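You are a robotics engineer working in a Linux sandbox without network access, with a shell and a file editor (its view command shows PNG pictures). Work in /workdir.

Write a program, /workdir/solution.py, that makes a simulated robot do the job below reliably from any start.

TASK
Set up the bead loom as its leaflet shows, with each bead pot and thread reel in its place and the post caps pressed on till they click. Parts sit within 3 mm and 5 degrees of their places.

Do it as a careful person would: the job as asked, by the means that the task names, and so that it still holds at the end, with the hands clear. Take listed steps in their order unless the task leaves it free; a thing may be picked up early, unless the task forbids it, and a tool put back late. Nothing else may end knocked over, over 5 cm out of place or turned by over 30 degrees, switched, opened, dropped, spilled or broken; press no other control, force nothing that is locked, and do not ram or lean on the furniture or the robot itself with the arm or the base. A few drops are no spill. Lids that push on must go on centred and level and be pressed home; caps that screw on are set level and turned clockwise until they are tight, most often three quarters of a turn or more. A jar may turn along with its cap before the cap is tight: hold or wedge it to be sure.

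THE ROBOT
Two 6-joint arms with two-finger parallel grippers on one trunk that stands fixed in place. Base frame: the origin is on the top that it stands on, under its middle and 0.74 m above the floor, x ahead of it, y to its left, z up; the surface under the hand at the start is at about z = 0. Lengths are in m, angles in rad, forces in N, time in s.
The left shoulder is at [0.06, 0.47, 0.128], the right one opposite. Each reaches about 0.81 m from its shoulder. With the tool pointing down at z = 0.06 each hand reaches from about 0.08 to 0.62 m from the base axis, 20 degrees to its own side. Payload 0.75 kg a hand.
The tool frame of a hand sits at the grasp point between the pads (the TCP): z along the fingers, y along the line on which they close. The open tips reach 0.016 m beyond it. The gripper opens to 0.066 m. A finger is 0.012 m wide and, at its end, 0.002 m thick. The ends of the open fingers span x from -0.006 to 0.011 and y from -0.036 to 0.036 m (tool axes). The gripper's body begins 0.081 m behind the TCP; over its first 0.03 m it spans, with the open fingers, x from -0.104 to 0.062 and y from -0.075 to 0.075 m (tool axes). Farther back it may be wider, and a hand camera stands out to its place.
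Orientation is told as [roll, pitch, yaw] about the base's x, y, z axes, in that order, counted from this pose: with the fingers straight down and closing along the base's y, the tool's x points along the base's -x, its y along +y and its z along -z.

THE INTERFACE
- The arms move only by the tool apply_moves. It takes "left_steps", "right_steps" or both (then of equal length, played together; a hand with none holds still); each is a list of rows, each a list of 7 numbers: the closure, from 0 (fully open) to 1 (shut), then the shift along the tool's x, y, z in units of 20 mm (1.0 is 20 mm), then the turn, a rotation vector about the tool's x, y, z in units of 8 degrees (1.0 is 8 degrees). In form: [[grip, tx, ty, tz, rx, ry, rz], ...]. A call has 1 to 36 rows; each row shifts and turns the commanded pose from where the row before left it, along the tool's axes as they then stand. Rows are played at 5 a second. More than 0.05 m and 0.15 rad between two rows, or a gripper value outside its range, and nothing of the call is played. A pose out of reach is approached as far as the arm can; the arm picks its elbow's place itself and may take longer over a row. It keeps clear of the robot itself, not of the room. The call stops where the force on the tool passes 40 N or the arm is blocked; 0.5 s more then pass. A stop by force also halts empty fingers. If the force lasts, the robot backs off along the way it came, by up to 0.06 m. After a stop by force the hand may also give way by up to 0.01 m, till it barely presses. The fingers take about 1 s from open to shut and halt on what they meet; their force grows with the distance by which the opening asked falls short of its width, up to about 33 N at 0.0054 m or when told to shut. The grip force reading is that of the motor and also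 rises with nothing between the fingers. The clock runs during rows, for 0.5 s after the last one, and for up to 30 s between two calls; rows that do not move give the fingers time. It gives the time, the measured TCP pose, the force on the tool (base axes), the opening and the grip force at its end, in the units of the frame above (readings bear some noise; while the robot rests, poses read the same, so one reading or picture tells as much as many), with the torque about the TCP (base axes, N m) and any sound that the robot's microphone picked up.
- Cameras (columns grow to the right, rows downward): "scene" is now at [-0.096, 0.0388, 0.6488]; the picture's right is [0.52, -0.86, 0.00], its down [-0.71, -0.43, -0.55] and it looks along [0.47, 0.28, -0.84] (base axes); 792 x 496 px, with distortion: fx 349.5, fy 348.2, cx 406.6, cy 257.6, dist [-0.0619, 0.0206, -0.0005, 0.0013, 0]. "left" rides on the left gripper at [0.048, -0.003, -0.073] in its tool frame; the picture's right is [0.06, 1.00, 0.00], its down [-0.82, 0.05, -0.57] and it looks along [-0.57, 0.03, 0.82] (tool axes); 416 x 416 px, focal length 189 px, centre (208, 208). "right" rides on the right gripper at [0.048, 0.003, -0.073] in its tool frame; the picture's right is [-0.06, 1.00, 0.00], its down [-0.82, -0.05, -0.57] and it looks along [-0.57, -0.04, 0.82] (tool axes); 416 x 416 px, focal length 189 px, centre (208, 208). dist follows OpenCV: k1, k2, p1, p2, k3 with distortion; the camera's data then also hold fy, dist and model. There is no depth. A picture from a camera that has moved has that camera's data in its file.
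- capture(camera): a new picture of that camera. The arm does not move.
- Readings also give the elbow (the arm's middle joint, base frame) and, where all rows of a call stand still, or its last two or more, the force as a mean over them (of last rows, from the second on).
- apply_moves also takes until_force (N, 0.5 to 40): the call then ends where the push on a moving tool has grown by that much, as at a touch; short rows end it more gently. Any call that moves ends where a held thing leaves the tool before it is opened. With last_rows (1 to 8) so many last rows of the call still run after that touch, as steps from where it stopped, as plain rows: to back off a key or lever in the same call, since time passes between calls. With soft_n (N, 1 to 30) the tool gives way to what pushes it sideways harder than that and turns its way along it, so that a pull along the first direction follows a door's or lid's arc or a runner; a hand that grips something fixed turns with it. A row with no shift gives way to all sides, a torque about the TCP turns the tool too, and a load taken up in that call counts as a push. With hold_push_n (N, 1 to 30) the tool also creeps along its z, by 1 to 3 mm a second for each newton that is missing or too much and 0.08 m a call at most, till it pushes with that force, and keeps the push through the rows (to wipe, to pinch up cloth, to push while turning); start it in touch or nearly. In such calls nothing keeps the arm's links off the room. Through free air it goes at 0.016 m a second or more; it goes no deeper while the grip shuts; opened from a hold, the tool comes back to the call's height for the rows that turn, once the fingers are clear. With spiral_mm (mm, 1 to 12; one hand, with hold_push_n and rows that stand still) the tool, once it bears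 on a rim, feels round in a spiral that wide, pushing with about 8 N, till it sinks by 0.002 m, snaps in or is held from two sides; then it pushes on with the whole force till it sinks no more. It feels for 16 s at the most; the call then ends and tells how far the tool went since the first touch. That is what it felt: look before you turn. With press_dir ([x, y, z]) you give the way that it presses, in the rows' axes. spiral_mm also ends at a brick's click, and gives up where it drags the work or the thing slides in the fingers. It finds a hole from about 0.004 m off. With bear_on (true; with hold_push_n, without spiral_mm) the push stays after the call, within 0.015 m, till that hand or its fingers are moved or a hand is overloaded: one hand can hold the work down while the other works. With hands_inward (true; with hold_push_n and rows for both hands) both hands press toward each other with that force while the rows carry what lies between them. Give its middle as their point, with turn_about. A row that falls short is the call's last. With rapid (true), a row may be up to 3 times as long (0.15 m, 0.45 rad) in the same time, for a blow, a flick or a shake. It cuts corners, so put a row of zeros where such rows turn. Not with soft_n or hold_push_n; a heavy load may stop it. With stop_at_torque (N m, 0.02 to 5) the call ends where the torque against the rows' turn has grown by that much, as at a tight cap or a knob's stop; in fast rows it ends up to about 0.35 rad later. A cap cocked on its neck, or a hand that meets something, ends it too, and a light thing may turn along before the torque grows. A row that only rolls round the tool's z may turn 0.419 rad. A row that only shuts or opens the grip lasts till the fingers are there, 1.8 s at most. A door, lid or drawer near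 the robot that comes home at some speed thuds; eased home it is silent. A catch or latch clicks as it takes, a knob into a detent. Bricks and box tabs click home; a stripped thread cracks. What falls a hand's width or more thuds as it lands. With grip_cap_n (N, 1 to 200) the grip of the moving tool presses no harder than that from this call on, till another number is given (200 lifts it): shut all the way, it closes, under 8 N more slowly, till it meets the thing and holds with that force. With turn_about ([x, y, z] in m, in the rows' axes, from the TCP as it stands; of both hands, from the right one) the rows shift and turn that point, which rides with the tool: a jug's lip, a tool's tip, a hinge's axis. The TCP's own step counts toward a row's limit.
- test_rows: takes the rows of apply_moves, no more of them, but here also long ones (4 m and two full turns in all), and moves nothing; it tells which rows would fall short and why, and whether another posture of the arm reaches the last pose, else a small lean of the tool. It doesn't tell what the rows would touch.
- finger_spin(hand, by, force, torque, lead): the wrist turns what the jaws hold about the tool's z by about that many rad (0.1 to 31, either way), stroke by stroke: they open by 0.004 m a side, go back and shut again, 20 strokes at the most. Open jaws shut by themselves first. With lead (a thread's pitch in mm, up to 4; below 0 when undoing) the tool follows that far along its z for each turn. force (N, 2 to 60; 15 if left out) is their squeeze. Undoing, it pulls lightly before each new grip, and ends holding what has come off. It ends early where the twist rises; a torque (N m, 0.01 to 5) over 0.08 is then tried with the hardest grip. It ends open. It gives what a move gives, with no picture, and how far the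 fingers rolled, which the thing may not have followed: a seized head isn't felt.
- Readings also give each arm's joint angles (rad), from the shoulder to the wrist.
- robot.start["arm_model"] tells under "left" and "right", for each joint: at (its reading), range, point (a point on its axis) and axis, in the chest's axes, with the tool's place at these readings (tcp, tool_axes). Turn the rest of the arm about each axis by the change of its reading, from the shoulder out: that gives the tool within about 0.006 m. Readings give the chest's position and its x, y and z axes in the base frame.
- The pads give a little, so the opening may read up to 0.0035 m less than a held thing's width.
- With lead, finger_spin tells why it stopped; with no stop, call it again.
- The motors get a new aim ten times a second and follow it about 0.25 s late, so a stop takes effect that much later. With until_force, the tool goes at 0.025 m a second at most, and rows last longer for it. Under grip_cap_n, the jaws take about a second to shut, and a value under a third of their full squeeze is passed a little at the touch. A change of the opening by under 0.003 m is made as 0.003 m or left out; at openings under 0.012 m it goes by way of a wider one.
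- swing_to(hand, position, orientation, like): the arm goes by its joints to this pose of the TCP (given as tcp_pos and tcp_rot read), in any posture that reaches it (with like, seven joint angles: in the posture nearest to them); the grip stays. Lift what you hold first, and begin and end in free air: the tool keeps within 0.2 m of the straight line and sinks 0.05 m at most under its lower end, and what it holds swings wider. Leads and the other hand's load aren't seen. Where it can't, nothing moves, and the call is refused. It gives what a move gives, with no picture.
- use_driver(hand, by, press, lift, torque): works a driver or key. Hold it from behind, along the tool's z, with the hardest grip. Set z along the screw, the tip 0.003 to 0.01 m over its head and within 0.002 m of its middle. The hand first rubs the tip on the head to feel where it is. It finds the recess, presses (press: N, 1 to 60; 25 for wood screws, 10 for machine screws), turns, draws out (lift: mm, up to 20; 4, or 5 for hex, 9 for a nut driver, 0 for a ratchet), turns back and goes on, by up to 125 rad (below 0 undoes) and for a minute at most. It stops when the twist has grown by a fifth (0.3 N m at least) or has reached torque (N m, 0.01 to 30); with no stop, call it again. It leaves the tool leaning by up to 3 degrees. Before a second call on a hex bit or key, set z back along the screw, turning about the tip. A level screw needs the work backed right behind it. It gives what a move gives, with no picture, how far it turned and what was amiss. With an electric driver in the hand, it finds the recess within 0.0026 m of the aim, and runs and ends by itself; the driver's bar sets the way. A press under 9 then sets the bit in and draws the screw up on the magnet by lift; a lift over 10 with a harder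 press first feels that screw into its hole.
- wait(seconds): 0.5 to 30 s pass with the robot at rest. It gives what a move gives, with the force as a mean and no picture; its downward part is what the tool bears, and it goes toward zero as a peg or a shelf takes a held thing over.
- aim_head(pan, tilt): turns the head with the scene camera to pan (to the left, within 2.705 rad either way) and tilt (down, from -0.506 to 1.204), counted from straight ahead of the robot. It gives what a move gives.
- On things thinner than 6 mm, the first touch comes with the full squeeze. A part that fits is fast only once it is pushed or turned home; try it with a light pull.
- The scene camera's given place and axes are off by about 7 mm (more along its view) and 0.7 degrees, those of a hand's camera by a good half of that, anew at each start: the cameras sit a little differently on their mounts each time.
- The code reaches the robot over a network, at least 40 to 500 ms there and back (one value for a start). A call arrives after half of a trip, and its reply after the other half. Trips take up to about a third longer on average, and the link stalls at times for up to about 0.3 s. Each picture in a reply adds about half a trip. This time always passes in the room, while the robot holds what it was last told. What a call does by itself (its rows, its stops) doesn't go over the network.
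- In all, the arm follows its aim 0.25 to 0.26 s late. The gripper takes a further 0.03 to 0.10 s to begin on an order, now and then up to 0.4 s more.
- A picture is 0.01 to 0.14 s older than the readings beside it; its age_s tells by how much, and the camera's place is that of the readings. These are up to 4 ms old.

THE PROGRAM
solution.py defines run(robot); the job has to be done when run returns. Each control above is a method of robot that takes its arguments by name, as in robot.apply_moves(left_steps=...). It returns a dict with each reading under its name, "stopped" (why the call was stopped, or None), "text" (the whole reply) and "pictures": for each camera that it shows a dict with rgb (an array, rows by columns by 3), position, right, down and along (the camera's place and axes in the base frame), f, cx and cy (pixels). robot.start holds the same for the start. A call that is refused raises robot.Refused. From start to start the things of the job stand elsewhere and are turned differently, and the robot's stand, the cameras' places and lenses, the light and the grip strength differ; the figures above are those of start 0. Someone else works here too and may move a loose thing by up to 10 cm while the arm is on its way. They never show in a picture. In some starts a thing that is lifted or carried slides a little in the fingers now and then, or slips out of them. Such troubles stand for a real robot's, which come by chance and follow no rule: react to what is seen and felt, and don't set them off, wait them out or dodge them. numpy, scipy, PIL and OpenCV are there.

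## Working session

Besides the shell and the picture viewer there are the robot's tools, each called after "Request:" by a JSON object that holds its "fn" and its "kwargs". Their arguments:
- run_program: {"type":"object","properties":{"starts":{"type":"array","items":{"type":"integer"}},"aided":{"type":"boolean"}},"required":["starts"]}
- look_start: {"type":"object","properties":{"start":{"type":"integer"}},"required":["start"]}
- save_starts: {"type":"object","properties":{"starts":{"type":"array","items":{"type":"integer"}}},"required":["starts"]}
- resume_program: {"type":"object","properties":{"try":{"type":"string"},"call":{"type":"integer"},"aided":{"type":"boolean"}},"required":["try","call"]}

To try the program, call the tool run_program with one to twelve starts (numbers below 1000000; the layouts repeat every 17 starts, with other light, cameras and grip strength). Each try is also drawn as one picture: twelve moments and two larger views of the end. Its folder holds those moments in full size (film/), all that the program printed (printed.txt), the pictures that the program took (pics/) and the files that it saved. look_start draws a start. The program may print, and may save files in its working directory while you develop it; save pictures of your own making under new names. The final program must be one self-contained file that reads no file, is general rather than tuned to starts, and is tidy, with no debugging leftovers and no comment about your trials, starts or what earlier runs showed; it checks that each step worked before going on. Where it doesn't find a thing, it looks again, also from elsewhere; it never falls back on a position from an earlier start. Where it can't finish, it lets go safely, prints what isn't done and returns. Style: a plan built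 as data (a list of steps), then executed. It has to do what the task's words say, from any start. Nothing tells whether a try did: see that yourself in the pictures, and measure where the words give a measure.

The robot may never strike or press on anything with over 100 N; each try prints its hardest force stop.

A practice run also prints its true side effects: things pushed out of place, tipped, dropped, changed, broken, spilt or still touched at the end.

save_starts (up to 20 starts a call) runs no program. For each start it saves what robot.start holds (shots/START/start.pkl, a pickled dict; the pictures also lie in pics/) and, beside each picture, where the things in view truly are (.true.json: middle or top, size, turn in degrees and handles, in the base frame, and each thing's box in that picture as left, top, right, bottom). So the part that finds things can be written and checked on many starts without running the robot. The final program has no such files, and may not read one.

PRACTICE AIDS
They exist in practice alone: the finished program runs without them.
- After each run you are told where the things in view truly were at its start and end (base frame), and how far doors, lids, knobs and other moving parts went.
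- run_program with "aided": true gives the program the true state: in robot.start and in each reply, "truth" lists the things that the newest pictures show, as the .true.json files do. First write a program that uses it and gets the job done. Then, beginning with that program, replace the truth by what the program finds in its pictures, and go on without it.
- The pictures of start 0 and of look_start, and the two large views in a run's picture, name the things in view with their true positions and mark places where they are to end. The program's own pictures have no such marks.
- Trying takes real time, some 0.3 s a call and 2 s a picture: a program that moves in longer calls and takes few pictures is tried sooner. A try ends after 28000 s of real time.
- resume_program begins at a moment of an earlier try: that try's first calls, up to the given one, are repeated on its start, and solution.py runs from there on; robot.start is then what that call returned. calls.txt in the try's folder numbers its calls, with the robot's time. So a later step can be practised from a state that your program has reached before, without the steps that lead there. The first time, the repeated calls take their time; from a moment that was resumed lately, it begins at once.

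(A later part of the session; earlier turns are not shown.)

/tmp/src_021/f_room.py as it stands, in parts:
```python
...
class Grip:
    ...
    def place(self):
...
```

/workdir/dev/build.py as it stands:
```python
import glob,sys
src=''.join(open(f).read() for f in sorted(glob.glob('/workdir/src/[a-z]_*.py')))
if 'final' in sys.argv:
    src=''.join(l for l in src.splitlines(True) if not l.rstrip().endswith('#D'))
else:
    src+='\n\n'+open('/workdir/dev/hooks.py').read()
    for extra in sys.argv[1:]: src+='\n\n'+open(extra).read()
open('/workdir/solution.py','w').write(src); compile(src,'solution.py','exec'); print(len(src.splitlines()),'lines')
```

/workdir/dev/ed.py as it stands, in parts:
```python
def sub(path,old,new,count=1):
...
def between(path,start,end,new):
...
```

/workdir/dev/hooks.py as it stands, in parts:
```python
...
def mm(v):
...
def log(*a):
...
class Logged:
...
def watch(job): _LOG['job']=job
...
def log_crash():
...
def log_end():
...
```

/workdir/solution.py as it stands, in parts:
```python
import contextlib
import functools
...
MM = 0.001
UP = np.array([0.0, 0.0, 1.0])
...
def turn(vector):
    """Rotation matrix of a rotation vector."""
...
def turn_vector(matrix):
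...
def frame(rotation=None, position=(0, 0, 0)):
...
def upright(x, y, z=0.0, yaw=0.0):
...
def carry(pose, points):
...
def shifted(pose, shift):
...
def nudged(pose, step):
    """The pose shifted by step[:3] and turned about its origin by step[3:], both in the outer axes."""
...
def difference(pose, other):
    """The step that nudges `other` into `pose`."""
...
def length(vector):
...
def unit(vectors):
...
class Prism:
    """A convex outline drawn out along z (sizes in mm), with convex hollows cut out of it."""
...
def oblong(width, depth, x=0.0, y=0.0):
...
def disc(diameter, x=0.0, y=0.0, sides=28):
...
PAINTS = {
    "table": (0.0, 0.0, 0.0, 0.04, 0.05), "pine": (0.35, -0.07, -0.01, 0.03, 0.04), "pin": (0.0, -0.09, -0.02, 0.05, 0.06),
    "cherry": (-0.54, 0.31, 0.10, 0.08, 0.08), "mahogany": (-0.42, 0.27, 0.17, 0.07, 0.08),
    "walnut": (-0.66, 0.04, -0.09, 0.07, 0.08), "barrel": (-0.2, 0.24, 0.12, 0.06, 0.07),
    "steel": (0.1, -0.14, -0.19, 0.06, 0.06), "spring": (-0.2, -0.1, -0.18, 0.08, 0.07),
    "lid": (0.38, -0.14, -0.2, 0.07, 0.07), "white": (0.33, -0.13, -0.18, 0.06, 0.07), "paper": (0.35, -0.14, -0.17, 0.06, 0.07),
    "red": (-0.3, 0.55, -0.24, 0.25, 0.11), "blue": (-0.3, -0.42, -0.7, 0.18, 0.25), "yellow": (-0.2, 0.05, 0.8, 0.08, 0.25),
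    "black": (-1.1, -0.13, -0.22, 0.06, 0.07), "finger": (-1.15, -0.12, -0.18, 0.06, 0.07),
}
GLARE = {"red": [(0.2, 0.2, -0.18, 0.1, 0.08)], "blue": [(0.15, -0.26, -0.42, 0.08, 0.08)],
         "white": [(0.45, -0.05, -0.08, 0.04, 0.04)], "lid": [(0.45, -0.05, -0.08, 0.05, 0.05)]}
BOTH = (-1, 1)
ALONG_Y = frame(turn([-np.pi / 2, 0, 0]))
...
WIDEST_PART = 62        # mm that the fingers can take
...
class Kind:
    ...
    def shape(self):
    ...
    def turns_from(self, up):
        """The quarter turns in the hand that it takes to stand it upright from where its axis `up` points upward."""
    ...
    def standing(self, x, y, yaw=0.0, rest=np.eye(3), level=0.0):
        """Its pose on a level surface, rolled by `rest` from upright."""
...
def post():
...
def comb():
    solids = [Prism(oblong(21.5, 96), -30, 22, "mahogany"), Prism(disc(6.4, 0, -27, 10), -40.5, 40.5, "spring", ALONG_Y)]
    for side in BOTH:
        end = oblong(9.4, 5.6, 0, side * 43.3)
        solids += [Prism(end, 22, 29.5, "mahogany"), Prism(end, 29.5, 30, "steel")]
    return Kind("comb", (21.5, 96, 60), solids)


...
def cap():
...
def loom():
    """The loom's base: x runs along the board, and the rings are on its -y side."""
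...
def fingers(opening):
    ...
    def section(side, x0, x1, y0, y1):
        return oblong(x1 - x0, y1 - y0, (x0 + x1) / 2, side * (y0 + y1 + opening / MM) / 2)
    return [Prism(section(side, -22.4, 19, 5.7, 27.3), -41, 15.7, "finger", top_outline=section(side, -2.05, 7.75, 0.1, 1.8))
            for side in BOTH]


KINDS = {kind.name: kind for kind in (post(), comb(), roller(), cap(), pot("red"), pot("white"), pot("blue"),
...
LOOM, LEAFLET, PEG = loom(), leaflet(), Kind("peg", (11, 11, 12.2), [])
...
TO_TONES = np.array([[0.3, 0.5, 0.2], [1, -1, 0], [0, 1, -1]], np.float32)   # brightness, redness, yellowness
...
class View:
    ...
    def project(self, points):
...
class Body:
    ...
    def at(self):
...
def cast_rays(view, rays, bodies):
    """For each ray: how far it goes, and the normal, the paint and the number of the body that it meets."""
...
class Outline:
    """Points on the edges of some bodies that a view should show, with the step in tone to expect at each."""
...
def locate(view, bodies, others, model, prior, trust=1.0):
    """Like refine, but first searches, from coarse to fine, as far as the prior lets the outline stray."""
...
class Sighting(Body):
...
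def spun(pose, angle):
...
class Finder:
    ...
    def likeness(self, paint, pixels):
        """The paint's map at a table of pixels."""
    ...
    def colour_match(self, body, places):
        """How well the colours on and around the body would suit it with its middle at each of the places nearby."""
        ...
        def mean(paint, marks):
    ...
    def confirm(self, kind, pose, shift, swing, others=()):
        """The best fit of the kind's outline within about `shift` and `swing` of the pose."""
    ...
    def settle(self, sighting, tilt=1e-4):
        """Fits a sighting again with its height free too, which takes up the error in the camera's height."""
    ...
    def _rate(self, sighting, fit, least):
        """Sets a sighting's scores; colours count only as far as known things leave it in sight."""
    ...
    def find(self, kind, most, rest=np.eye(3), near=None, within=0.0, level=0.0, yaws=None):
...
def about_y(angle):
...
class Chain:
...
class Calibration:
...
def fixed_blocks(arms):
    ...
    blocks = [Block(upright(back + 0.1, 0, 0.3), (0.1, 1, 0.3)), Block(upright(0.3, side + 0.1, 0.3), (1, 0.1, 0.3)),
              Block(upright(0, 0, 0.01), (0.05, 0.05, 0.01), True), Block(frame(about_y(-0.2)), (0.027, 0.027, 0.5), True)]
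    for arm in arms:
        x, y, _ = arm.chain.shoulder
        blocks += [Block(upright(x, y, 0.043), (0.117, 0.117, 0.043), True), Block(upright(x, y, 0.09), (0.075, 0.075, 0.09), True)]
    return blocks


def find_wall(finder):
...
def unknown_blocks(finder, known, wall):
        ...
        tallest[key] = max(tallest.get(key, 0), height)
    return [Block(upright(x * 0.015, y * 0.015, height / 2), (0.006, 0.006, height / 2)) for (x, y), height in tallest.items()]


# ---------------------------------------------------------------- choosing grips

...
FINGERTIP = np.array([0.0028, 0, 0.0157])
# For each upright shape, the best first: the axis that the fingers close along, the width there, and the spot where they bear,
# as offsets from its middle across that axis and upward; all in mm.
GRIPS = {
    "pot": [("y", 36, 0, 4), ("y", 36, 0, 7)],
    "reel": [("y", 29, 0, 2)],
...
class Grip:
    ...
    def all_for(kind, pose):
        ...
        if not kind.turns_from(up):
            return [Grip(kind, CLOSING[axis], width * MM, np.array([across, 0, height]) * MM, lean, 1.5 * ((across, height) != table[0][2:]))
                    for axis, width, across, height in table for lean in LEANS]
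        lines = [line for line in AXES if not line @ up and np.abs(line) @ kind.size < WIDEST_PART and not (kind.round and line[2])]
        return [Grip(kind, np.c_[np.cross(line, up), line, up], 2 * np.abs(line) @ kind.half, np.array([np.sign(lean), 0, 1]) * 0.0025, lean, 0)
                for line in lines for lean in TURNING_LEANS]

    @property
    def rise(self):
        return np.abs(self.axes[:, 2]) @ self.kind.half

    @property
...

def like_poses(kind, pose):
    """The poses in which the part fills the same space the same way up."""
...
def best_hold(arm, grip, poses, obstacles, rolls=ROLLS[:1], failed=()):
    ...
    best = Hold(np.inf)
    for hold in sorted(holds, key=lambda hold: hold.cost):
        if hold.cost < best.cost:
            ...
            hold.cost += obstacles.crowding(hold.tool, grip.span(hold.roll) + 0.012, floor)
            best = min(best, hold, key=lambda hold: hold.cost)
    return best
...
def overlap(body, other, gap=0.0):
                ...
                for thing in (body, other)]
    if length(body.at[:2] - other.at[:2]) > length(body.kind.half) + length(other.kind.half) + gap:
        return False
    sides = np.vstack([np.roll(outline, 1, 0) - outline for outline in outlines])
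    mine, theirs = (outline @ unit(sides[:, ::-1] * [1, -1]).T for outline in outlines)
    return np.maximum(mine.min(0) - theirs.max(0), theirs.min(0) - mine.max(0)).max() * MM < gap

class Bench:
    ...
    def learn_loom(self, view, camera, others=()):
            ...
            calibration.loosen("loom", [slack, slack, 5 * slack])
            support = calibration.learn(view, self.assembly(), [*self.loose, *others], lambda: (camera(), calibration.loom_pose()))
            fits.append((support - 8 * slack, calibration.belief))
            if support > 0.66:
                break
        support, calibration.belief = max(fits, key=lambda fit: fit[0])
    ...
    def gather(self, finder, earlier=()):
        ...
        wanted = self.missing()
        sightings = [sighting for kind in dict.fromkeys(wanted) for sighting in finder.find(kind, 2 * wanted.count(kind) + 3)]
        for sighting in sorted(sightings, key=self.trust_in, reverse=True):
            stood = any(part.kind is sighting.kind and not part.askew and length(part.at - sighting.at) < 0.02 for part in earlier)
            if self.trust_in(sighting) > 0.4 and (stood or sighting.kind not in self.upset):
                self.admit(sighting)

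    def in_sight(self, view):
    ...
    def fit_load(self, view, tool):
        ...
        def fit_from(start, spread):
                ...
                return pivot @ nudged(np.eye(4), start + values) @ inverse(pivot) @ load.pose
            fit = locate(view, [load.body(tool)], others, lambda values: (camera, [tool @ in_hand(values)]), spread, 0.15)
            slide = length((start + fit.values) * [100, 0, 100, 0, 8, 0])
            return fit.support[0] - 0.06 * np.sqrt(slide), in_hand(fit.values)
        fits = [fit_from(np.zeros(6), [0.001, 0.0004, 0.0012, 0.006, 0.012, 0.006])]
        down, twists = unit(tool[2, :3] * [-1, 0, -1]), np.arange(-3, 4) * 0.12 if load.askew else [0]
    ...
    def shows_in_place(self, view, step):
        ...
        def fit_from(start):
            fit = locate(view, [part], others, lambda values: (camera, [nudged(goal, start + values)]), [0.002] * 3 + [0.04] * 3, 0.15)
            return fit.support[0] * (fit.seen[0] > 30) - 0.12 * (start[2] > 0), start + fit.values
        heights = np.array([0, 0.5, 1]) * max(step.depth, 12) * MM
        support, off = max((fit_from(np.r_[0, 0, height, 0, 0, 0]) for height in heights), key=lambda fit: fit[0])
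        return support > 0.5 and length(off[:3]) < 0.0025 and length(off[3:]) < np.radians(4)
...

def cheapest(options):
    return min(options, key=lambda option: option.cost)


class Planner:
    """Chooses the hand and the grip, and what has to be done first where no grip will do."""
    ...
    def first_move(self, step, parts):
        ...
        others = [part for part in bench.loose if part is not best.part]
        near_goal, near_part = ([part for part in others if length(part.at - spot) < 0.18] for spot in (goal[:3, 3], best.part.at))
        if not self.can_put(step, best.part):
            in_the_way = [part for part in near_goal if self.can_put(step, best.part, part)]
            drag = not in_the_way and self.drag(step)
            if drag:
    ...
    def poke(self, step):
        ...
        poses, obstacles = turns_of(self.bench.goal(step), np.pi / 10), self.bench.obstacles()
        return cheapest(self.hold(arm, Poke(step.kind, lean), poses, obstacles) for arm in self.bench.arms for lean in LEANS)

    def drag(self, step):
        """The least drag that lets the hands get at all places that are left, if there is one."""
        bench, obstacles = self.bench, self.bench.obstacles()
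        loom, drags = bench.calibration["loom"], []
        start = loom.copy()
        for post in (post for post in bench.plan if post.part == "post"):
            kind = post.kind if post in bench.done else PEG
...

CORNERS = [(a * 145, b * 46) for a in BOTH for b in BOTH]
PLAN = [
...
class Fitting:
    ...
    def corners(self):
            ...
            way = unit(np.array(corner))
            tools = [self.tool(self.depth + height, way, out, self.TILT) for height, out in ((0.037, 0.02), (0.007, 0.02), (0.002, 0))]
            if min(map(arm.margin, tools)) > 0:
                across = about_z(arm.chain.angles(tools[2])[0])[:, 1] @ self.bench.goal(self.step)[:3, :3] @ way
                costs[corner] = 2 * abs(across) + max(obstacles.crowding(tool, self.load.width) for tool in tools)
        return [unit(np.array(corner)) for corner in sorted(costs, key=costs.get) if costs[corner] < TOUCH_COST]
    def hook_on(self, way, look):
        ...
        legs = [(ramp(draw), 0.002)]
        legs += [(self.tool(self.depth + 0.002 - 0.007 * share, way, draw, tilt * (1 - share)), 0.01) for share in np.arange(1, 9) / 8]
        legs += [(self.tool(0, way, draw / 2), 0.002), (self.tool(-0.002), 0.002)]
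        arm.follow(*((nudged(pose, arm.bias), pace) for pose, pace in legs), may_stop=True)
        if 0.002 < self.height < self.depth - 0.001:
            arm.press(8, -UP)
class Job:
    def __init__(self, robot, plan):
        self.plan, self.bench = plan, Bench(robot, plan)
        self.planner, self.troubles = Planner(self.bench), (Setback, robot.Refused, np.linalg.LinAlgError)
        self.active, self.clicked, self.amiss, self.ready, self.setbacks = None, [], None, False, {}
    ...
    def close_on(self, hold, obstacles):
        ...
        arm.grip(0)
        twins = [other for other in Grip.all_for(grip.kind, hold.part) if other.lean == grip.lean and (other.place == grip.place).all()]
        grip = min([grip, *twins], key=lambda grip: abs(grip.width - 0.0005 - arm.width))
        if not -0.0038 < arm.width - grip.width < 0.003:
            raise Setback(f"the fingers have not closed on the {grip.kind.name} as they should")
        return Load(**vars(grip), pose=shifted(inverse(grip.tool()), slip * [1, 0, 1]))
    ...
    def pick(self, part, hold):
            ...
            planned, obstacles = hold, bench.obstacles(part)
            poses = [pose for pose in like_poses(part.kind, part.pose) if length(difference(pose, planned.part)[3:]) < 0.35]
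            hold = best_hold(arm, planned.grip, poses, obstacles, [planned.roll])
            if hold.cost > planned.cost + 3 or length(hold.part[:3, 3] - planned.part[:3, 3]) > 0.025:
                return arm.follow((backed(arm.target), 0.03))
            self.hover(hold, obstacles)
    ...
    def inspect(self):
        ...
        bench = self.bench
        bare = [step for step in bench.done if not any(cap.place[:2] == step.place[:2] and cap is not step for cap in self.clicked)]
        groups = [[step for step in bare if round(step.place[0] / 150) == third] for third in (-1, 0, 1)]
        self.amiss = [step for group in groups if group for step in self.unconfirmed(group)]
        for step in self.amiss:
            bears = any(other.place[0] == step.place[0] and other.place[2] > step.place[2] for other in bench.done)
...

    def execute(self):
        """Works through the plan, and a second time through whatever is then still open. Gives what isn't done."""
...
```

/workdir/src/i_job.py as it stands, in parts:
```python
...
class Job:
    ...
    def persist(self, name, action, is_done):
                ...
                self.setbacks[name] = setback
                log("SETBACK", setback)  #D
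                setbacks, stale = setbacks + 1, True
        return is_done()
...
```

```bash
cd /workdir; cat dev/hooks.py; ls runs/023_start61; cat runs/023_start61/printed.txt | tail -5; head -c 1200 runs/023_start61/calls.txt
```

```text
# development logging; exec'd at the top of the dev build
import os, pickle, time as _time
_LOG={'file':None,'n':0,'robot':None,'job':None,'calls':[], 'truth':None}
def mm(v):
    v=np.asarray(v,float); return '['+' '.join('%.1f'%(x*1000) for x in v[:3])+(' | '+' '.join('%.1f'%np.degrees(x) for x in v[3:]) if len(v)>3 else '')+']'
def log(*a):
    if _LOG['robot'] is None: return
    if _LOG['file'] is None: _LOG['file']=open('log.txt','w')
    r=_LOG['robot']; print('%4d c%d'%(r.clock,r.count),*a,file=_LOG['file'],flush=True)
class Logged:
    def __init__(s,robot):
        s._r=robot; s.start=robot.start; s.Refused=robot.Refused; s.clock=0; s.count=0; _LOG['robot']=s; s.dump=open('calls.pkl','wb')
        pickle.dump({k:v for k,v in robot.start.items() if k!='pictures'},s.dump)
    def __getattr__(s,name):
        def call(**k):
            s.count+=1
            r=getattr(s._r,name)(**k); s.clock=r.get('clock',s.clock)
            _LOG['now']=r.get('truth')
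            if name=='capture': _LOG['truth']=r.get('truth')
            job=_LOG['job']
            pickle.dump((name,k,{a:b for a,b in r.items() if a not in('pictures',)},[a.aim.copy() for a in job.bench.arms] if job else None),s.dump); s.dump.flush()
            odd={a:b for a,b in r.items() if a=='heard' or 'reach' in a or 'leant' in a}
            if odd or r.get('stopped') and 'as was asked' not in r['stopped']: log('!!',name,(r.get('stopped') or '')[:110],odd)
            return r
        return call
def watch(job): _LOG['job']=job
def _overlay(view,bodies,others,zoom):
    im=view.rgb.copy(); edge=cv2.morphologyEx(view.hidden,cv2.MORPH_GRADIENT,np.ones((2,2),np.uint8))>0; im[edge]=(0,0,255)
    im=cv2.resize(im,None,fx=zoom,fy=zoom,interpolation=cv2.INTER_CUBIC)
    o=Outline(view,bodies,others,3.0)
    if len(o.points):
        px=o.pixels(view.pose,[b.pose for b in bodies]); off,q=o.match(px,2)
        for p,f,k in zip(px,off,q):
            cv2.circle(im,tuple(np.rint(((p+0.5)*zoom-0.5)*4).astype(int).tolist()),3,(0,255,0) if k>0.3 and abs(f)<1 else (255,0,255),-1,cv2.LINE_AA,2)
    return im
def _truth_error(b):
    T=[t for t in _LOG['truth'] or [] if b.kind.shape in t['name'] and ('cap' in t['name'])==(b.kind.shape=='cap')]
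    if not T: return ''
    t=min(T,key=lambda t:length(np.array(t['centre'])[:2]-b.at[:2])); d=b.at-np.array(t['centre'])
    if b.kind is LOOM: d[2]=0
    return '%s err %s %.1f'%(b.kind.name,mm(d),0 if b.kind.round else np.degrees(wrapped(yaw_of(b.pose)-np.radians(t['yaw']),np.pi)))
def _save(tag,view,bodies,others,im):
    os.makedirs('v',exist_ok=True); _LOG['n']+=1; name='%03d_%s'%(_LOG['n'],tag)
    cv2.imwrite('v/%s.jpg'%name,im[:,:,::-1],[cv2.IMWRITE_JPEG_QUALITY,85])
    job=_LOG['job']
    pickle.dump(dict(png=cv2.imencode('.png',view.rgb)[1],hidden=cv2.imencode('.png',view.hidden)[1],pose=view.pose,told=view.told_pose,focal=view.focal,centre=view.centre,dist=view.dist,
        bodies=[(b.kind.name,b.pose) for b in bodies],others=[(b.kind.name,b.pose) for b in others],truth=_LOG['truth'],state=job.bench.calibration.state.copy(),
        tool=job.active.pose if job.active else None,width=job.active.width if job.active else None),open('v/%s.pkl'%name,'wb'))
    return name
def log_view(tag,view,bodies,others,text):
    if _LOG['robot'] is None: return
    name=_save(tag,view,bodies,others,_overlay(view,bodies,others,1.5))
    log(name,text,'; '.join(_truth_error(b) for b in bodies[:1]+[b for b in bodies[1:2] if b.kind is LOOM]))
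def log_survey(bench,view,wanted):
    if _LOG['robot'] is None: return
    im=_overlay(view,bench.things(),[],1.5)
    for k in bench.clutter: cv2.line(im,*[tuple(np.int32(1.5*view.project(k.pose[:3,3]+a*k.half[2]*UP)).tolist()) for a in BOTH],(255,255,0))
    log(_save('survey',view,bench.things(),[],im),'missing',[k.name for k in wanted],'leaflets',len(bench.leaflets),'merits',' '.join('%s:%.2f'%(p.kind.shape,getattr(p,'merit',0)) for p in bench.loose[-4:]),'cpu %.0f'%_time.process_time())
    if _LOG['truth']: log('   ','; '.join(_truth_error(b) for b in bench.things()[:1]+bench.loose[:3]))
def log_move(step,m,load=None):
    if isinstance(m,Drag): log('==',step,'DRAG',m.pick.arm.side,mm(m.pick.part[:3,3]),mm(m.pull))
    elif not m.pick.arm or not m.put.arm: log('==',step,'NO WAY',mm(m.part.at))
    elif load: log('-- put','RELAY at %s'%mm(m.put.part[:3,3]) if m.onward else 'final','cost %.1f'%m.put.cost)
    else: log('==',step,m.part.kind.name if m.part.kind is not step.kind else '','ASKEW' if m.part.askew else '','RELAY to %s'%mm(m.put.part[:3,3]) if m.onward else 'final',m.pick.arm.side,'from',mm(m.part.at),'width %.0f'%(1000*m.pick.grip.width),'place',mm(m.pick.grip.place),'tilt %.0f>%.0f'%(np.degrees(lean_of(m.pick.part)),np.degrees(lean_of(m.put.part))),'lean %.0f roll %.2f cost %.1f %.1f %.1f'%(np.degrees(m.pick.grip.lean),m.pick.roll,m.pick.cost,m.put.cost,m.onward),'cpu %.0f'%_time.process_time())
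def truth_near(pose):
    T=[t for t in _LOG.get('now') or [] if length(np.array(t['centre'])-pose[:3,3])<0.02]
    return ' '.join('%s %s yaw %.0f z %s'%(t['name'].split()[-1],t['centre'],t['yaw'],t['foot_top_z']) for t in T)
def log_crash():
    import traceback; log('CRASH',traceback.format_exc()); print('CRASH',traceback.format_exc().splitlines()[-1])
def log_end():
    job=_LOG['job']; log('END done',len(job.bench.done),'clicked',len(job.clicked),'cpu %.0f'%_time.process_time())

def checkpoint(job,step):
    """dev: state for resume_program"""
    if _LOG['robot'] is None: return
    b=job.bench; os.makedirs('cp',exist_ok=True)
    def body(p): return (p.kind.name,p.pose,p.guessed)
    d=dict(belief=b.calibration.belief,done=[job.plan.index(s) for s in b.done],clicked=[job.plan.index(s) for s in job.clicked],loose=[body(p) for p in b.loose],leaflets=[p.pose for p in b.leaflets],
        clutter=[(k.pose,k.half) for k in b.clutter],head=b.head,active=job.active and job.active.side,load=b.load and dict(vars(b.load),kind=b.load.kind.name),
        arms=[{k:getattr(a,k) for k in('aim','wish','aim_known','heading','closure','told_mount','bias','wall','sounds')} for a in b.arms],start={k:v for k,v in _LOG['robot'].start.items() if k!='pictures'})
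    pickle.dump(d,open('cp/%04d.pkl'%_LOG['robot'].count,'wb'))
def restore(robot,path):
    d=pickle.load(open(path,'rb')); now=robot.start
    pic=dict(rgb=np.zeros((4,4,3),np.uint8),f=1,cx=1,cy=1,right=[1,0,0],down=[0,1,0],along=[0,0,1],position=[0,0,0])
    robot.start=dict(d['start'],pictures=dict(left=pic,right=pic)); job=Job(robot,PLAN); b=job.bench; watch(job)
    robot.count=int(os.path.basename(path)[:4])
    b.calibration.belief=d['belief']; b.done=[PLAN[i] for i in d['done']]; job.clicked=[PLAN[i] for i in d['clicked']]
    b.loose=[Body(KINDS[k],p,a) for k,p,a in d['loose']]; b.leaflets=[Body(LEAFLET,p) for p in d['leaflets']]; b.clutter=[Block(*k) for k in d['clutter']]
    b.head=d['head']; b.loom_found=job.ready=True
    if d['load']: b.load=Load(**dict(d['load'],kind=KINDS[d['load']['kind']]))
    for a,s in zip(b.arms,d['arms']):
        a.__dict__.update(s); a.reply=now
        if a.side==d['active']: job.active=a
    return job
calls.pkl
calls.txt
cp
film
film.png
log.txt
pics
printed.txt
solution.py
v
The loom is set up.
1 0.9 s swing_to
2 2.8 s apply_moves
3 5.4 s swing_to
4 6.2 s apply_moves
5 7.5 s aim_head
6 7.5 s capture
7 16.0 s apply_moves
8 16.1 s capture
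9 19.9 s apply_moves
10 20.0 s capture
11 26.5 s apply_moves
12 26.6 s capture
13 31.0 s apply_moves
14 35.2 s apply_moves
15 35.3 s capture
16 41.1 s apply_moves
17 41.2 s capture
18 47.5 s apply_moves
19 47.6 s capture
20 48.5 s apply_moves
21 52.1 s apply_moves
22 52.2 s capture
23 60.2 s apply_moves
24 60.3 s capture
25 61.7 s apply_moves
26 63.1 s apply_moves
27 63.2 s capture
28 64.9 s apply_moves
29 66.3 s apply_moves
30 67.8 s apply_moves
31 69.0 s apply_moves
32 70.7 s apply_moves
33 72.7 s apply_moves
34 76.3 s apply_moves
35 76.4 s capture
36 78.3 s apply_moves
37 79.9 s apply_moves
38 81.1 s apply_moves
39 81.2 s capture
40 82.5 s apply_moves
41 83.3 s apply_moves
42 84.7 s apply_moves
43 101.5 s apply_moves
44 102.9 s apply_moves
45 103.0 s capture
46 104.3 s swing_to
47 105.3 s apply_moves
48 106.9 s apply_moves
49 108.1 s apply_moves
50 108.2 s capture
51 109.3 s apply_moves
52 110.3 s apply_moves
53 111.7 s apply_moves
54 120.8 s apply_moves
55 122.2 s apply_moves
56 124.2 s apply_moves
57 124.3 s capture
58 125.8 s swing_t
```

```bash
cd /workdir; for f in src/*.py; do awk -v f=$(basename $f | cut -c1) 'length>120 && !/#D$/ {printf "%s%d(%d) ", f, NR, length}' $f; done; echo; cat dev/ed.py
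```

```text
b7(123) b11(129) b12(125) b21(123) b63(121) b103(123) b117(125) c33(124) c162(124) c207(121) c211(125) d65(141) d83(126) d86(129) d96(123) d119(145) d146(123) d154(134) d168(126) d169(145) d171(136) d198(125) e26(127) e41(129) e59(124) e61(126) e133(123) e175(123) e196(134) e199(126) e210(143) e238(126) f43(135) f81(129) f88(123) f91(132) f130(131) f131(122) f139(127) f146(127) f179(141) f181(132) f182(144) f279(124) f287(121) g28(133) g45(135) g76(129) g86(131) g132(130) g134(126) g136(131) g144(126) g162(127) g179(131) g189(126) g192(133) g224(122) g242(135) h76(126) h85(129) h87(123) h92(128) h95(134) h100(140) h108(127) h121(145) h126(131) h151(125) h160(121) h171(123) h207(122) i30(129) i62(130) i66(135) i73(131) i85(135) i130(125) i155(126) i175(125) i176(144) i178(124) i190(143) i206(131) i256(136) i280(124) i442(121) i447(132) i473(123) 
def sub(path,old,new,count=1):
    path='/workdir/src/'+path if '/' not in path else path
    s=open(path).read(); assert old in s,(path,old); open(path,'w').write(s.replace(old,new,count))
def between(path,start,end,new):
    path='/workdir/src/'+path if '/' not in path else path
    s=open(path).read(); i=s.index(start); j=s.index(end,i) if end else len(s); open(path,'w').write(s[:i]+new+s[j:])
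A,B,C,D,E,F,G,H,I='a_geometry.py b_shapes.py c_vision.py d_finder.py e_arm.py f_room.py g_bench.py h_moves.py i_job.py'.split()
```

```bash
cd /workdir; cat > dev/tidy1.py <<'EOF'
import sys,glob
sys.path.insert(0,'dev')
from ed import *
def rep(f,edits):
    p='/workdir/src/'+f; L=open(p).read().split('\n')
    for n in sorted(edits,key=lambda k:k if isinstance(k,int) else k[0],reverse=True):
        a,b=(n,n) if isinstance(n,int) else n
        new=edits[n].strip('\n').split('\n')
        print(f[0],a,'|',L[a-1].strip()[:38],'=>',new[0].strip()[:38]) if L[a-1].strip()[:12]!=new[0].strip()[:12] else None
        L[a-1:b]=new
    open(p,'w').write('\n'.join(L))
rep(B,{(7,13):'''
    "table": (0.0, 0.0, 0.0, 0.04, 0.05), "pine": (0.35, -0.07, -0.01, 0.03, 0.04),
    "pin": (0.0, -0.09, -0.02, 0.05, 0.06), "cherry": (-0.54, 0.31, 0.10, 0.08, 0.08),
    "mahogany": (-0.42, 0.27, 0.17, 0.07, 0.08), "walnut": (-0.66, 0.04, -0.09, 0.07, 0.08),
    "barrel": (-0.2, 0.24, 0.12, 0.06, 0.07), "steel": (0.1, -0.14, -0.19, 0.06, 0.06),
    "spring": (-0.2, -0.1, -0.18, 0.08, 0.07), "lid": (0.38, -0.14, -0.2, 0.07, 0.07),
    "white": (0.33, -0.13, -0.18, 0.06, 0.07), "paper": (0.35, -0.14, -0.17, 0.06, 0.07),
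    "red": (-0.3, 0.55, -0.24, 0.25, 0.11), "blue": (-0.3, -0.42, -0.7, 0.18, 0.25),
    "yellow": (-0.2, 0.05, 0.8, 0.08, 0.25), "black": (-1.1, -0.13, -0.22, 0.06, 0.07),
    "finger": (-1.15, -0.12, -0.18, 0.06, 0.07),
''',
21:'''
RESTS = [turn(np.pi / 2 * np.array(way)) for way in ((0, 0, 0), (0, -1, 0), (1, 0, 0), (0, 2, 0))]   # z, x, y, -z up
''',
63:'''
    solids = [Prism(oblong(21.5, 96), -30, 22, "mahogany"),
              Prism(disc(6.4, 0, -27, 10), -40.5, 40.5, "spring", ALONG_Y)]
''',
103:'''
        hollow = Prism(disc(37.7, x, -26), top, top + 6)
        solids.append(Prism(disc(44.7, x, -26), top, top + 6, "walnut", hollows=[hollow]))
''',
(117,118):'''
    return [Prism(section(side, -22.4, 19, 5.7, 27.3), -41, 15.7, "finger",
                  top_outline=section(side, -2.05, 7.75, 0.1, 1.8)) for side in BOTH]
'''})
rep(C,{(33,34):'''
            scale = scale.astype(np.float32)
            self._steps[blur] = [cv2.transform(cv2.Scharr(sharp, cv2.CV_32F, *way, scale=1 / 32) * scale, TO_TONES)
                                 for way in ((1, 0), (0, 1))]
''',
162:'''
        reach, normal, paint, owner = (value.reshape(4, n, *value.shape[1:]) for value in (reach, normal, paint, owner))
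''',
207:'''
        nearness = np.exp(-0.5 * (offsets[2:-2] / (0.8 * reach)) ** 2)
        best = np.where(peak, np.minimum(middle, 1.0) * nearness, 0).argmax(1)
''',
211:'''
        summit = np.clip(0.5 * (before - after) / np.minimum(before - 2 * top + after, -1e-6), -0.9, 0.9)
        offset = offsets[best + 2] + summit
'''})
rep(D,{65:'''
                uneven = (-1, 2) if paint == "table" else (-0.65, 1)       # the weights of too dark and too bright
                off[..., 0] = np.maximum(uneven[0] * off[..., 0], uneven[1] * off[..., 0])
''',
83:'''
        across = np.linalg.svd((body.at - eye)[None])[2][1:]
        sheet = body.at + np.stack(np.meshgrid(ticks, ticks), -1).reshape(-1, 2) @ across
''',
86:'''
        rim = cv2.dilate(hit, cv2.getStructuringElement(cv2.MORPH_CROSS, (3, 3)))
        around = (cv2.dilate(hit, np.ones((5, 5))) > rim).ravel()
''',
96:'''
        inside = np.average([mean(paint, (paints == paint) & (owner == 0)) for paint in shown], 0, counts ** 0.7)
''',
119:'''
        fit = locate(self.view, [sighting], self.known, lambda values: (camera, [nudged(pose, values)]), spreads, 0.3)
        return self._rate(sighting, fit, 25)
''',
146:'''
        quarters = half.max() < 1.3 * half.min()
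        turns = np.arange(0, period, np.pi / 2 if quarters else np.pi) if period and not yaws else [0]
''',
154:'''
            sample = Body(kind, kind.standing(*mine[:, :2].mean(0), yaw, rest, level))
            scores[tiles == tile, number] = self.colour_match(sample, mine)
''',
(168,171):'''
        """Sightings of the kind any way up, level or leaning, on the table or the loom; near the lead, if any."""
        rough = [sighting for rest in kind.rests for level in (0, 0.022)
                 for sighting in self.find(kind, 3, rest, lead and lead.at, 0.05, level)]
        rough += [self.confirm(kind, lead.pose, 0.01, 0.2)] if lead else []
        return [self.settle(Sighting(kind, sighting.pose), tilt)
                for sighting in rough if sighting.merit > 0.2 for tilt in (1e-4, 0.15)]
''',
(198,199):'''
        poses = [spun(pose, angle) for _, pose in proposals[:3] for angle in (0, np.pi)]
        return max((self.confirm(LOOM, pose, 0.008, 0.04) for pose in poses), key=lambda sighting: sighting.support)
'''})
rep(E,{26:'''
    """An arm's kinematics. Its angles: waist, upper arm from upright, elbow, forearm roll, wrist pitch, tool roll."""
''',
41:'''
        bulge = math.atan2(self.fore * math.sin(bend), self.upper + self.fore * math.cos(bend))
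        upper = math.atan2(math.hypot(x, y), z) - bulge
''',
(59,61):'''
        """The greatest y that the wrist or the upper arm comes to; the latter trails the line to the elbow."""
        waist, upper, bend = angles[:3]
        corner = (self.upper * math.sin(upper - 0.2) * math.sin(waist)
                  + 0.068 * math.cos(waist) + 0.015 * abs(math.sin(waist)))
''',
133:'''
        self.aim = self.wish = self.reading     # the pose as it is commanded, and as it is meant to be read
        self.aim_known = False
''',
175:'''
        to_wall = self.wall - self.chain.leftmost(angles)
        return min((read - limits[:, 0]).min(), (limits[:, 1] - read).min(), 6 * to_wall)
''',
196:'''
                numbers = (self.closure, *row[:3, 3] / ROW_SHIFT, *turn_vector(row[:3, :3]) / ROW_TURN)
                rows.append([float(number) for number in numbers])
''',
199:'''
            steps = {self.side + "_steps": rows[first:first + ROWS_A_CALL]}
            trouble = self._take(self.robot.apply_moves(**steps, **options))
''',
210:'''
        shoulder, elbow = 0.002 + 0.007 * lever + (0.025 + 0.009 * lever) * lifting[1], 0.016 * lifting[2] - 0.003
        return self.chain.pose(angles - [0, shoulder, elbow, 0, 0, 0])
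''',
(238,239):'''
        shares = np.linspace(0, 1, 1 + int(np.ceil(length(way) / 0.002)))[1:]
        self._play([shifted(self.aim, way * share) for share in shares], may_stop=True, until_force=newtons)
'''})
rep(F,{43:'''
            half = (0.02, LEAFLET.half[1], length(LEAFLET.half[[0, 2]]))
            return [Block(body.pose @ frame(about_y(slope)) @ upright(0.02, 0), half)]
''',
81:'''
        touching = gaps[gaps < 0.001] - 0.001
        return float(2 * (np.maximum(1 - gaps / 0.014, 0) ** 2).sum() + (TOUCH_COST - 3000 * touching).sum())
''',
88:'''
              Block(upright(0, 0, 0.01), (0.05, 0.05, 0.01), True),
              Block(frame(about_y(-0.2)), (0.027, 0.027, 0.5), True)]
''',
91:'''
        blocks += [Block(upright(x, y, 0.043), (0.117, 0.117, 0.043), True),
                   Block(upright(x, y, 0.09), (0.075, 0.075, 0.09), True)]
''',
(130,131):'''
    strange = cv2.morphologyEx(np.uint8(strange), cv2.MORPH_OPEN, np.ones((2, 2), np.uint8))
    strange = cv2.dilate(strange, np.ones((3, 3), np.uint8))
    spots = np.mgrid[0:high[0] - 0.05:0.005, low[1]:wall - 0.04:0.005].reshape(2, -1).T
    levels = np.arange(0, 0.11, 0.005)
''',
139:'''
    return [Block(upright(x * 0.015, y * 0.015, height / 2), (0.006, 0.006, height / 2))
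            for (x, y), height in tallest.items()]
''',
(146,147):'''
# For each upright shape, the best first: the axis that the fingers close along, the width there, and the spot
# where they bear, as offsets from its middle across that axis and upward; all in mm.
''',
(179,183):'''
            return [Grip(kind, CLOSING[axis], width * MM, np.array([across, 0, height]) * MM, lean,
                         cost=1.5 * ((across, height) != table[0][2:]))
                    for axis, width, across, height in table for lean in LEANS]
        lines = [line for line in AXES
                 if not line @ up and np.abs(line) @ kind.size < WIDEST_PART and not (kind.round and line[2])]
        return [Grip(kind, np.c_[np.cross(line, up), line, up], 2 * np.abs(line) @ kind.half,
                     np.array([np.sign(lean), 0, 1]) * 0.0025, lean, cost=0)
                for line in lines for lean in TURNING_LEANS]
''',
279:'''
    """The cheapest way for the arm to have the grip on a part at one of the poses; it shuns failed tool poses."""
''',
287:'''
                raised = shifted(tool, lift_of(Body(grip.kind, pose)))
                margin = min(margin, arm.margin(raised), arm.margin(backed(tool)))
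'''})
rep(G,{28:'''
    corners = (np.vstack([carry(thing.pose, solid.corners) for solid in thing.solids]) for thing in (body, other))
    outlines = [cv2.convexHull(np.float32(points[:, :2] / MM))[:, 0] for points in corners]
''' ,29:'#DEL',
45:'''
        self.upset = {}                         # for each kind that may have fallen, about where
        self.chances = np.ones(len(CELLS))      # how well each cell may still hide a part
''',
76:'''
        leaflets = [block for leaflet in self.leaflets for block in Block.around(leaflet)]
        blocks = fixed_blocks(self.arms) + self.clutter + leaflets
''',
86:'''
            support = calibration.learn(view, self.assembly(), [*self.loose, *others],
                                        lambda: (camera(), calibration.loom_pose()))
''',
132:'''
        """Takes the likeliest sightings for the missing parts; one that may have fallen needs a closer look."""
''',
134:'''
        sightings = [sighting for kind in dict.fromkeys(wanted)
                     for sighting in finder.find(kind, 2 * wanted.count(kind) + 3)]
''',
136:'''
            stood = any(part.kind is sighting.kind and not part.askew and length(part.at - sighting.at) < 0.02
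                        for part in earlier)
''',
144:'''
        reach = cast_rays(view, unit(offsets[shown]), self.things())[0]
        shown[shown] = reach > np.linalg.norm(offsets[shown], axis=1) - 0.01
''',
162:'''
                columns = view.project(CELLS[:, None] - np.outer([0.005, 0.012, 0.02], UP))
                bare = finder.likeness("table", columns).min(1) > 0.5
''',
179:'''
        in_view = Outline(view, [loom], self.things()[1:]).strength.sum() > 120
        if in_view and not self.learn_loom(view, lambda: tool() @ arm.mount):
''',
189:'''
        angles = (0, np.pi / 2) if stands and kind.shape in ("post", "cap") else (0,)
        guesses = [spun(part.pose, angle) for angle in angles]
''',
192:'''
            nearby = finder.find(kind, 4, near=part.at, within=0.13)
            found += [finder.settle(other) for other in nearby if self.is_free(other, part)]
''',
224:'''
            fit = locate(view, [load.body(tool)], others, lambda values: (camera, [tool @ in_hand(values)]),
                         spread, 0.15)
''',
242:'''
            fit = locate(view, [part], others, lambda values: (camera, [nudged(goal, start + values)]),
                         [0.002] * 3 + [0.04] * 3, 0.15)
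'''})
sub(G,'#DEL\n','')
rep(H,{76:'''
        """The cost of taking a part on from a pose on the table: to one of the puts, or a quarter turn upright."""
''',
85:'''
        """A move cheaper than `best`, if any, that stands the part where another grip or the other hand takes it on."""
''',
87:'''
        picks, puts = (sorted((hold for hold in holds if hold.arm), key=cost_of) for holds in (picks, puts))
''',
92:'''
            choices = list(itertools.product(spots, yaws)) if suited else []
            righted = turns < kind.turns_from(part.pose[2, :3])
''',
95:'''
                least = toll + suited[0].cost + (puts[0].cost if puts else worst)
                if best.cost < least + 1 + 4 * (1 + turns) * count / len(choices):
''',
100:'''
                        put = self.hold(pick.arm, pick.grip, like_poses(kind, pose), now)
                        best = cheapest([best, Move(part, pick, put, pose, onward)])
''',
108:'''
        direct = direct and not part.askew
        best = cheapest(Move(part, pick, put if direct else Hold(np.inf)) for pick, put in zip(picks, puts))
''',
121:'''
        parts = [part for part in parts if part.askew] or parts
        options = sorted((self.bring(part, step) for part in parts), key=lambda option: option[0].cost)
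''',
126:'''
        near_goal, near_part = ([part for part in others if length(part.at - spot) < 0.18]
                                for spot in (goal[:3, 3], best.part.at))
''',
151:'''
        return cheapest(self.hold(arm, Poke(step.kind, lean), poses, obstacles)
                        for arm in self.bench.arms for lean in LEANS)
''',
160:'''
            pose = shifted(bench.goal(post), (kind.half - post.kind.half)[2] * UP)
            hold = cheapest(self.holds(kind, pose, obstacles))
''',
171:'''
                    and all(self.can_put(other, *bench.loose) for other in left))
''',
207:'''
        stations = [start, drawn_in(start, share), drawn_in(goal, share), goal] if share else [start, goal]
        path = path_through(arm, stations)
'''})
sub(H,'''        start = loom.copy()
''','''        start, left = loom.copy(), [other for other in [step, *bench.plan] if other not in bench.done]
''')
sub(H,'''def cheapest(options):
    return min(options, key=lambda option: option.cost)


''','')
sub(F,'''def like_poses(''','''def cost_of(option):
    return option.cost


def cheapest(options):
    return min(options, key=cost_of)


def like_poses(''')
sub(F,'sorted(holds, key=lambda hold: hold.cost)','sorted(holds, key=cost_of)')
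sub(F,'best = min(best, hold, key=lambda hold: hold.cost)','best = cheapest([best, hold])')
rep(I,{30:'''
        """The tool's pose with the part shifted by `out` along the way, and tilted to hang lower on that side."""
''',
62:'''
        """The ways to the corners that the part can be hooked on by; those in line with the arm first."""
''',
66:'''
            tools = [self.tool(self.depth + height, way, out, self.TILT)
                     for height, out in ((0.037, 0.02), (0.007, 0.02), (0.002, 0))]
''',
73:'''
        """For a lid with sharp edges: tilts it, draws its low corner up to the post, and rolls it level round that."""
''',
85:'''
        legs += [(self.tool(self.depth + 0.002 - 0.007 * share, way, draw, tilt * (1 - share)), 0.01)
                 for share in np.arange(1, 9) / 8]
''',
130:'''
            clear = shifted(pose, lift_of(bench.load.body(pose))) if bench.load else backed(pose)
            arm.follow((clear, 0.015), may_stop=True)
''',
(154,155):'''
        obstacles = self.bench.obstacles()
        arms = sorted(self.bench.arms, key=lambda arm: length(arm.chain.shoulder - spot) - 0.15 * (arm is self.active))
        return [(arm, pose) for arm in arms for pose in viewpoints(arm, [spot], heights, obstacles, most)][:most]
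''',
(175,178):'''
                near = np.linalg.norm(CELLS - view.pose[:3, 3], axis=1) < 0.36
                options.append((arm, pose, bench.in_sight(view) & near))
        leads = sum(np.exp(-np.linalg.norm((CELLS - place)[:, :2], axis=1) / 0.07) for place in bench.upset.values())
        chances = bench.chances * (0.05 + leads)
        while options:
            arm, pose, shown = max(options, key=lambda view: chances @ view[2] * (1 + 0.3 * (view[0] is self.active)))
''',
190:'''
                reach = length(part.kind.half) + 0.02
                bench.clutter = [block for block in bench.clutter if length((block.pose[:3, 3] - part.at)[:2]) > reach]
''',
206:'''
        middle = bench.calibration.loom_pose()[:3, 3]
        bench.upset = {kind: bench.upset.get(kind, middle) for kind in bench.missing() if self.ready}
''',
256:'''
        twins = [other for other in Grip.all_for(grip.kind, hold.part)
                 if other.lean == grip.lean and (other.place == grip.place).all()]
''',
280:'''
            poses = [pose for pose in like_poses(part.kind, part.pose)
                     if length(difference(pose, planned.part)[3:]) < 0.35]
''',
442:'''
        earlier = self.plan[:self.plan.index(step)]
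        return all(self.is_done(other) for other in earlier if other.place[0] == step.place[0])
''',
447:'''
        bare = [step for step in bench.done
                if not any(cap.place[:2] == step.place[:2] and cap is not step for cap in self.clicked)]
''',
473:'''
                if self.can_begin(step) and not self.see_through(step):
'''})
EOF
rm -rf /tmp/src_pre_tidy; cp -r src /tmp/src_pre_tidy; python3 dev/tidy1.py; python3 dev/build.py final; awk 'length>120' solution.py
```

```text
b 103 | solids.append(Prism(disc(44.7, x, -26) => hollow = Prism(disc(37.7, x, -26), top
c 211 | offset = offsets[best + 2] + np.clip(0 => summit = np.clip(0.5 * (before - after
c 207 | best = np.where(peak, np.minimum(middl => nearness = np.exp(-0.5 * (offsets[2:-2
c 33 | self._steps[blur] = [cv2.transform(cv2 => scale = scale.astype(np.float32)
d 198 | return max((self.confirm(LOOM, spun(po => poses = [spun(pose, angle) for _, pose
d 154 | scores[tiles == tile, number] = self.c => sample = Body(kind, kind.standing(*min
d 146 | turns = np.arange(0, period, np.pi / 2 => quarters = half.max() < 1.3 * half.min
d 119 | return self._rate(sighting, locate(sel => fit = locate(self.view, [sighting], se
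d 96 | inside = counts ** 0.7 @ [mean(paint,  => inside = np.average([mean(paint, (pain
d 86 | around = (cv2.dilate(hit, np.ones((5,  => rim = cv2.dilate(hit, cv2.getStructuri
d 83 | sheet = body.at + np.stack(np.meshgrid => across = np.linalg.svd((body.at - eye)
d 65 | off[..., 0] = np.maximum(-off[..., 0], => uneven = (-1, 2) if paint == "table" e
e 238 | self._play([shifted(self.aim, way * sh => shares = np.linspace(0, 1, 1 + int(np.
e 210 | return self.chain.pose(angles - [0, 0. => shoulder, elbow = 0.002 + 0.007 * leve
e 199 | trouble = self._take(self.robot.apply_ => steps = {self.side + "_steps": rows[fi
e 196 | rows.append([float(value) for value in => numbers = (self.closure, *row[:3, 3] /
e 175 | return min((read - limits[:, 0]).min() => to_wall = self.wall - self.chain.leftm
e 133 | self.aim, self.wish, self.aim_known =  => self.aim = self.wish = self.reading   
e 41 | upper = math.atan2(math.hypot(x, y), z => bulge = math.atan2(self.fore * math.si
f 287 | margin = min(margin, arm.margin(shifte => raised = shifted(tool, lift_of(Body(gr
f 81 | return float(2 * (np.maximum(1 - gaps  => touching = gaps[gaps < 0.001] - 0.001
f 43 | return [Block(body.pose @ frame(about_ => half = (0.02, LEAFLET.half[1], length(
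g 192 | found += [finder.settle(other) for oth => nearby = finder.find(kind, 4, near=par
g 189 | guesses = [spun(part.pose, angle) for  => angles = (0, np.pi / 2) if stands and 
g 179 | if Outline(view, [loom], self.things() => in_view = Outline(view, [loom], self.t
g 162 | bare = finder.likeness("table", view.p => columns = view.project(CELLS[:, None] 
g 144 | shown[shown] = cast_rays(view, unit(of => reach = cast_rays(view, unit(offsets[s
g 76 | blocks = fixed_blocks(self.arms) + sel => leaflets = [block for leaflet in self.
g 45 | self.upset, self.chances = {}, np.ones => self.upset = {}                       
g 29 | for thing in (body, other)] => #DEL
g 28 | outlines = [cv2.convexHull(np.float32( => corners = (np.vstack([carry(thing.pose
h 207 | path = path_through(arm, [start, drawn => stations = [start, drawn_in(start, sha
h 160 | hold = cheapest(self.holds(kind, shift => pose = shifted(bench.goal(post), (kind
h 121 | options = sorted((self.bring(part, ste => parts = [part for part in parts if par
h 108 | best = cheapest(Move(part, pick, put i => direct = direct and not part.askew
h 100 | best = cheapest([best, Move(part, pick => put = self.hold(pick.arm, pick.grip, l
h 95 | if best.cost < toll + suited[0].cost + => least = toll + suited[0].cost + (puts[
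h 92 | choices, righted = list(itertools.prod => choices = list(itertools.product(spots
i 442 | return all(self.is_done(other) for oth => earlier = self.plan[:self.plan.index(s
i 206 | bench.upset = {kind: bench.upset.get(k => middle = bench.calibration.loom_pose()
i 190 | bench.clutter = [block for block in be => reach = length(part.kind.half) + 0.02
i 175 | options.append((arm, pose, bench.in_si => near = np.linalg.norm(CELLS - view.pos
i 154 | arms = sorted(self.bench.arms, key=lam => obstacles = self.bench.obstacles()
i 130 | arm.follow((shifted(pose, lift_of(benc => clear = shifted(pose, lift_of(bench.lo
2368 lines
```

```bash
cd /workdir; cat > dev/tidy2.py <<'EOF'
import sys
sys.path.insert(0,'dev')
from ed import *
sub(G,'''    corners = (np.vstack([carry(thing.pose, solid.corners) for solid in thing.solids]) for thing in (body, other))
    outlines = [cv2.convexHull(np.float32(points[:, :2] / MM))[:, 0] for points in corners]
    if length(body.at[:2] - other.at[:2]) > length(body.kind.half) + length(other.kind.half) + gap:
        return False
''','''    if length(body.at[:2] - other.at[:2]) > length(body.kind.half) + length(other.kind.half) + gap:
        return False
    corners = (np.vstack([carry(thing.pose, solid.corners) for solid in thing.solids]) for thing in (body, other))
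    outlines = [cv2.convexHull(np.float32(points[:, :2] / MM))[:, 0] for points in corners]
''')
between(I,'    def execute(self):',None,'''    def stand_down(self):
        """Ends with both hands empty and clear."""
        self.persist("letting go", self.empty_hands, lambda: not self.active)

    def see_through(self, step):
        if not self.persist(step, lambda: self.advance(step), lambda: self.is_done(step)):
            self.stand_down()

    def work(self):
        """Works through the plan, and a second time through whatever is then still open."""
        for _ in range(2):
            for step in filter(self.can_begin, self.plan):
                self.see_through(step)
            self.amiss = None
            self.persist("checking", self.inspect, lambda: self.amiss is not None)
            if all(map(self.is_done, self.plan)):
                break

    def execute(self):
        """Does the job, and gives the steps that aren't done."""
        for arm in self.bench.arms:
            arm.learn_mount(arm.robot.start["pictures"][arm.side])
        if self.persist("looking round", self.prepare, lambda: self.ready):
            self.work()
        self.stand_down()
        return [step for step in self.plan if not self.is_done(step) or step in (self.amiss or ())]

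    def reason(self, step):
        """Why a step isn't done."""
        return self.setbacks.get(step if self.ready else "looking round", "it is not in its place")


def run(robot):
    robot = Logged(robot)  #D
    job = Job(robot, PLAN)
    watch(job)  #D
    undone = job.execute()
    for step in undone:
        print(f"Not done: {step} ({job.reason(step)})")
    if not undone:
        print("The loom is set up.")
    log_end()  #D
''')
sub(I,"(Setback, robot.Refused, np.linalg.LinAlgError)","(Setback, robot.Refused, ValueError, cv2.error)")
sub(I,'''                log("SETBACK", setback)  #D
''','''                log("SETBACK", setback); isinstance(setback, Setback) or log_crash()  #D
''')
sub(I,'''CORNERS = [(a * 145''','''# The leaflet's steps, in its order.
CORNERS = [(a * 145''')
sub(A,'import contextlib','''"""Sets up the bead loom: PLAN, near the end, lists the leaflet's steps, and Job carries them out.

Things are found by fitting their outlines to the pictures. The same fits teach the program where the hands truly are.
"""
import contextlib''')
EOF
python3 dev/tidy2.py; python3 dev/build.py final; awk 'length>120' solution.py; cat > dev/unused.py <<'EOF'
import ast,collections,re
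s=open('/workdir/solution.py').read(); t=ast.parse(s)
defs=set()
for n in ast.walk(t):
    if isinstance(n,(ast.FunctionDef,ast.ClassDef)): defs.add(n.name)
    if isinstance(n,ast.Name) and isinstance(n.ctx,ast.Store): defs.add(n.id)
    if isinstance(n,ast.Attribute) and isinstance(n.ctx,ast.Store): defs.add(n.attr)
    if isinstance(n,ast.alias): defs.add(n.asname or n.name)
loads={n.id for n in ast.walk(t) if isinstance(n,ast.Name) and isinstance(n.ctx,ast.Load)}|{n.attr for n in ast.walk(t) if isinstance(n,ast.Attribute) and isinstance(n.ctx,ast.Load)}
print('never loaded',sorted(d for d in defs-loads if not d.startswith('__')))
for f in ast.walk(t):
    if isinstance(f,ast.FunctionDef):
        st={n.id for n in ast.walk(f) if isinstance(n,ast.Name) and isinstance(n.ctx,ast.Store)}|{a.arg for a in f.args.args}
        ld={n.id for n in ast.walk(f) if isinstance(n,ast.Name) and isinstance(n.ctx,ast.Load)}
        u=st-ld-{'_','self'}
        if u: print(f.name,u)
import builtins
glob={n.id for n in ast.walk(t) if isinstance(n,ast.Name) and isinstance(n.ctx,ast.Store)}|defs|{a.arg for f in ast.walk(t) if isinstance(f,(ast.FunctionDef,ast.Lambda)) for a in [*f.args.args,*f.args.kwonlyargs,f.args.vararg,f.args.kwarg] if a}|set(dir(builtins))|{h.name for h in ast.walk(t) if isinstance(h,ast.ExceptHandler)}
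print('undefined',{n.id for n in ast.walk(t) if isinstance(n,ast.Name)}-glob)
EOF
python3 dev/unused.py; cat dev/plan_all.sh; sed -n 1,30p dev/t9.py | cut -c1-200
```

```text
2384 lines
never loaded ['_', 'depth_outside', 'force', 'run', 'wrapped']
tool {'roll'}
tool {'roll'}
undefined set()
cd /workdir; (python3 dev/t11.py 0 1 2 3 4 5 6 7 8 > tmp/p1.txt 2>&1 &  python3 dev/t11.py 9 10 11 12 13 14 15 16 > tmp/p2.txt 2>&1; wait); cat tmp/p1.txt tmp/p2.txt
exec(open('/workdir/dev/load.py').read())
poses=pickle.load(open('/workdir/tmp/scene_poses.pkl','rb'))
N=dict(post=4,comb=2,roller=2,cap=4)
for s in range(17):
    st=start_of(s); T=truth_of(s); v=View(st['pictures']['scene'],poses[s]); t0=time.time(); B=[truth_body(t) for t in T]
    F=Finder(v,B[:1]); line=''
    for n,k in KINDS.items():
        S=F.find(k,2*N.get(n,1)+3); mine=[b for b in B if b.kind is k]; good=[]
        for b in mine:
            c=[x for x in S if length(x.at-b.at)<0.007]
            if not c: line+=' MISS %s(%.2f,%.2f)'%(n,*b.at[:2])
            else:
                good+=c; dy=wrapped(yaw_of(c[0].pose)-yaw_of(b.pose),np.pi) if not k.round else 0
                if c[0].merit<0.6 or abs(dy)>0.2: line+=' weak %s c%.2f s%.2f y%.1f'%(n,c[0].colour,c[0].support,dy)
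        for x in [x for x in S if x not in good][(4-len(mine) if n=='cap' else 0):]:
            if x.merit>0.5 and not(n=="cap" and x.support>0.9):
                o=min(B,key=lambda b:length(b.at-x.at)); line+=' |F %s c%.2f s%.2f %s'%(n,x.colour,x.support,o.kind.name if length(o.at-x.at)<0.07 else x.at[:2].round(2))
    print(s,'%.1fs'%(time.time()-t0),line)
```

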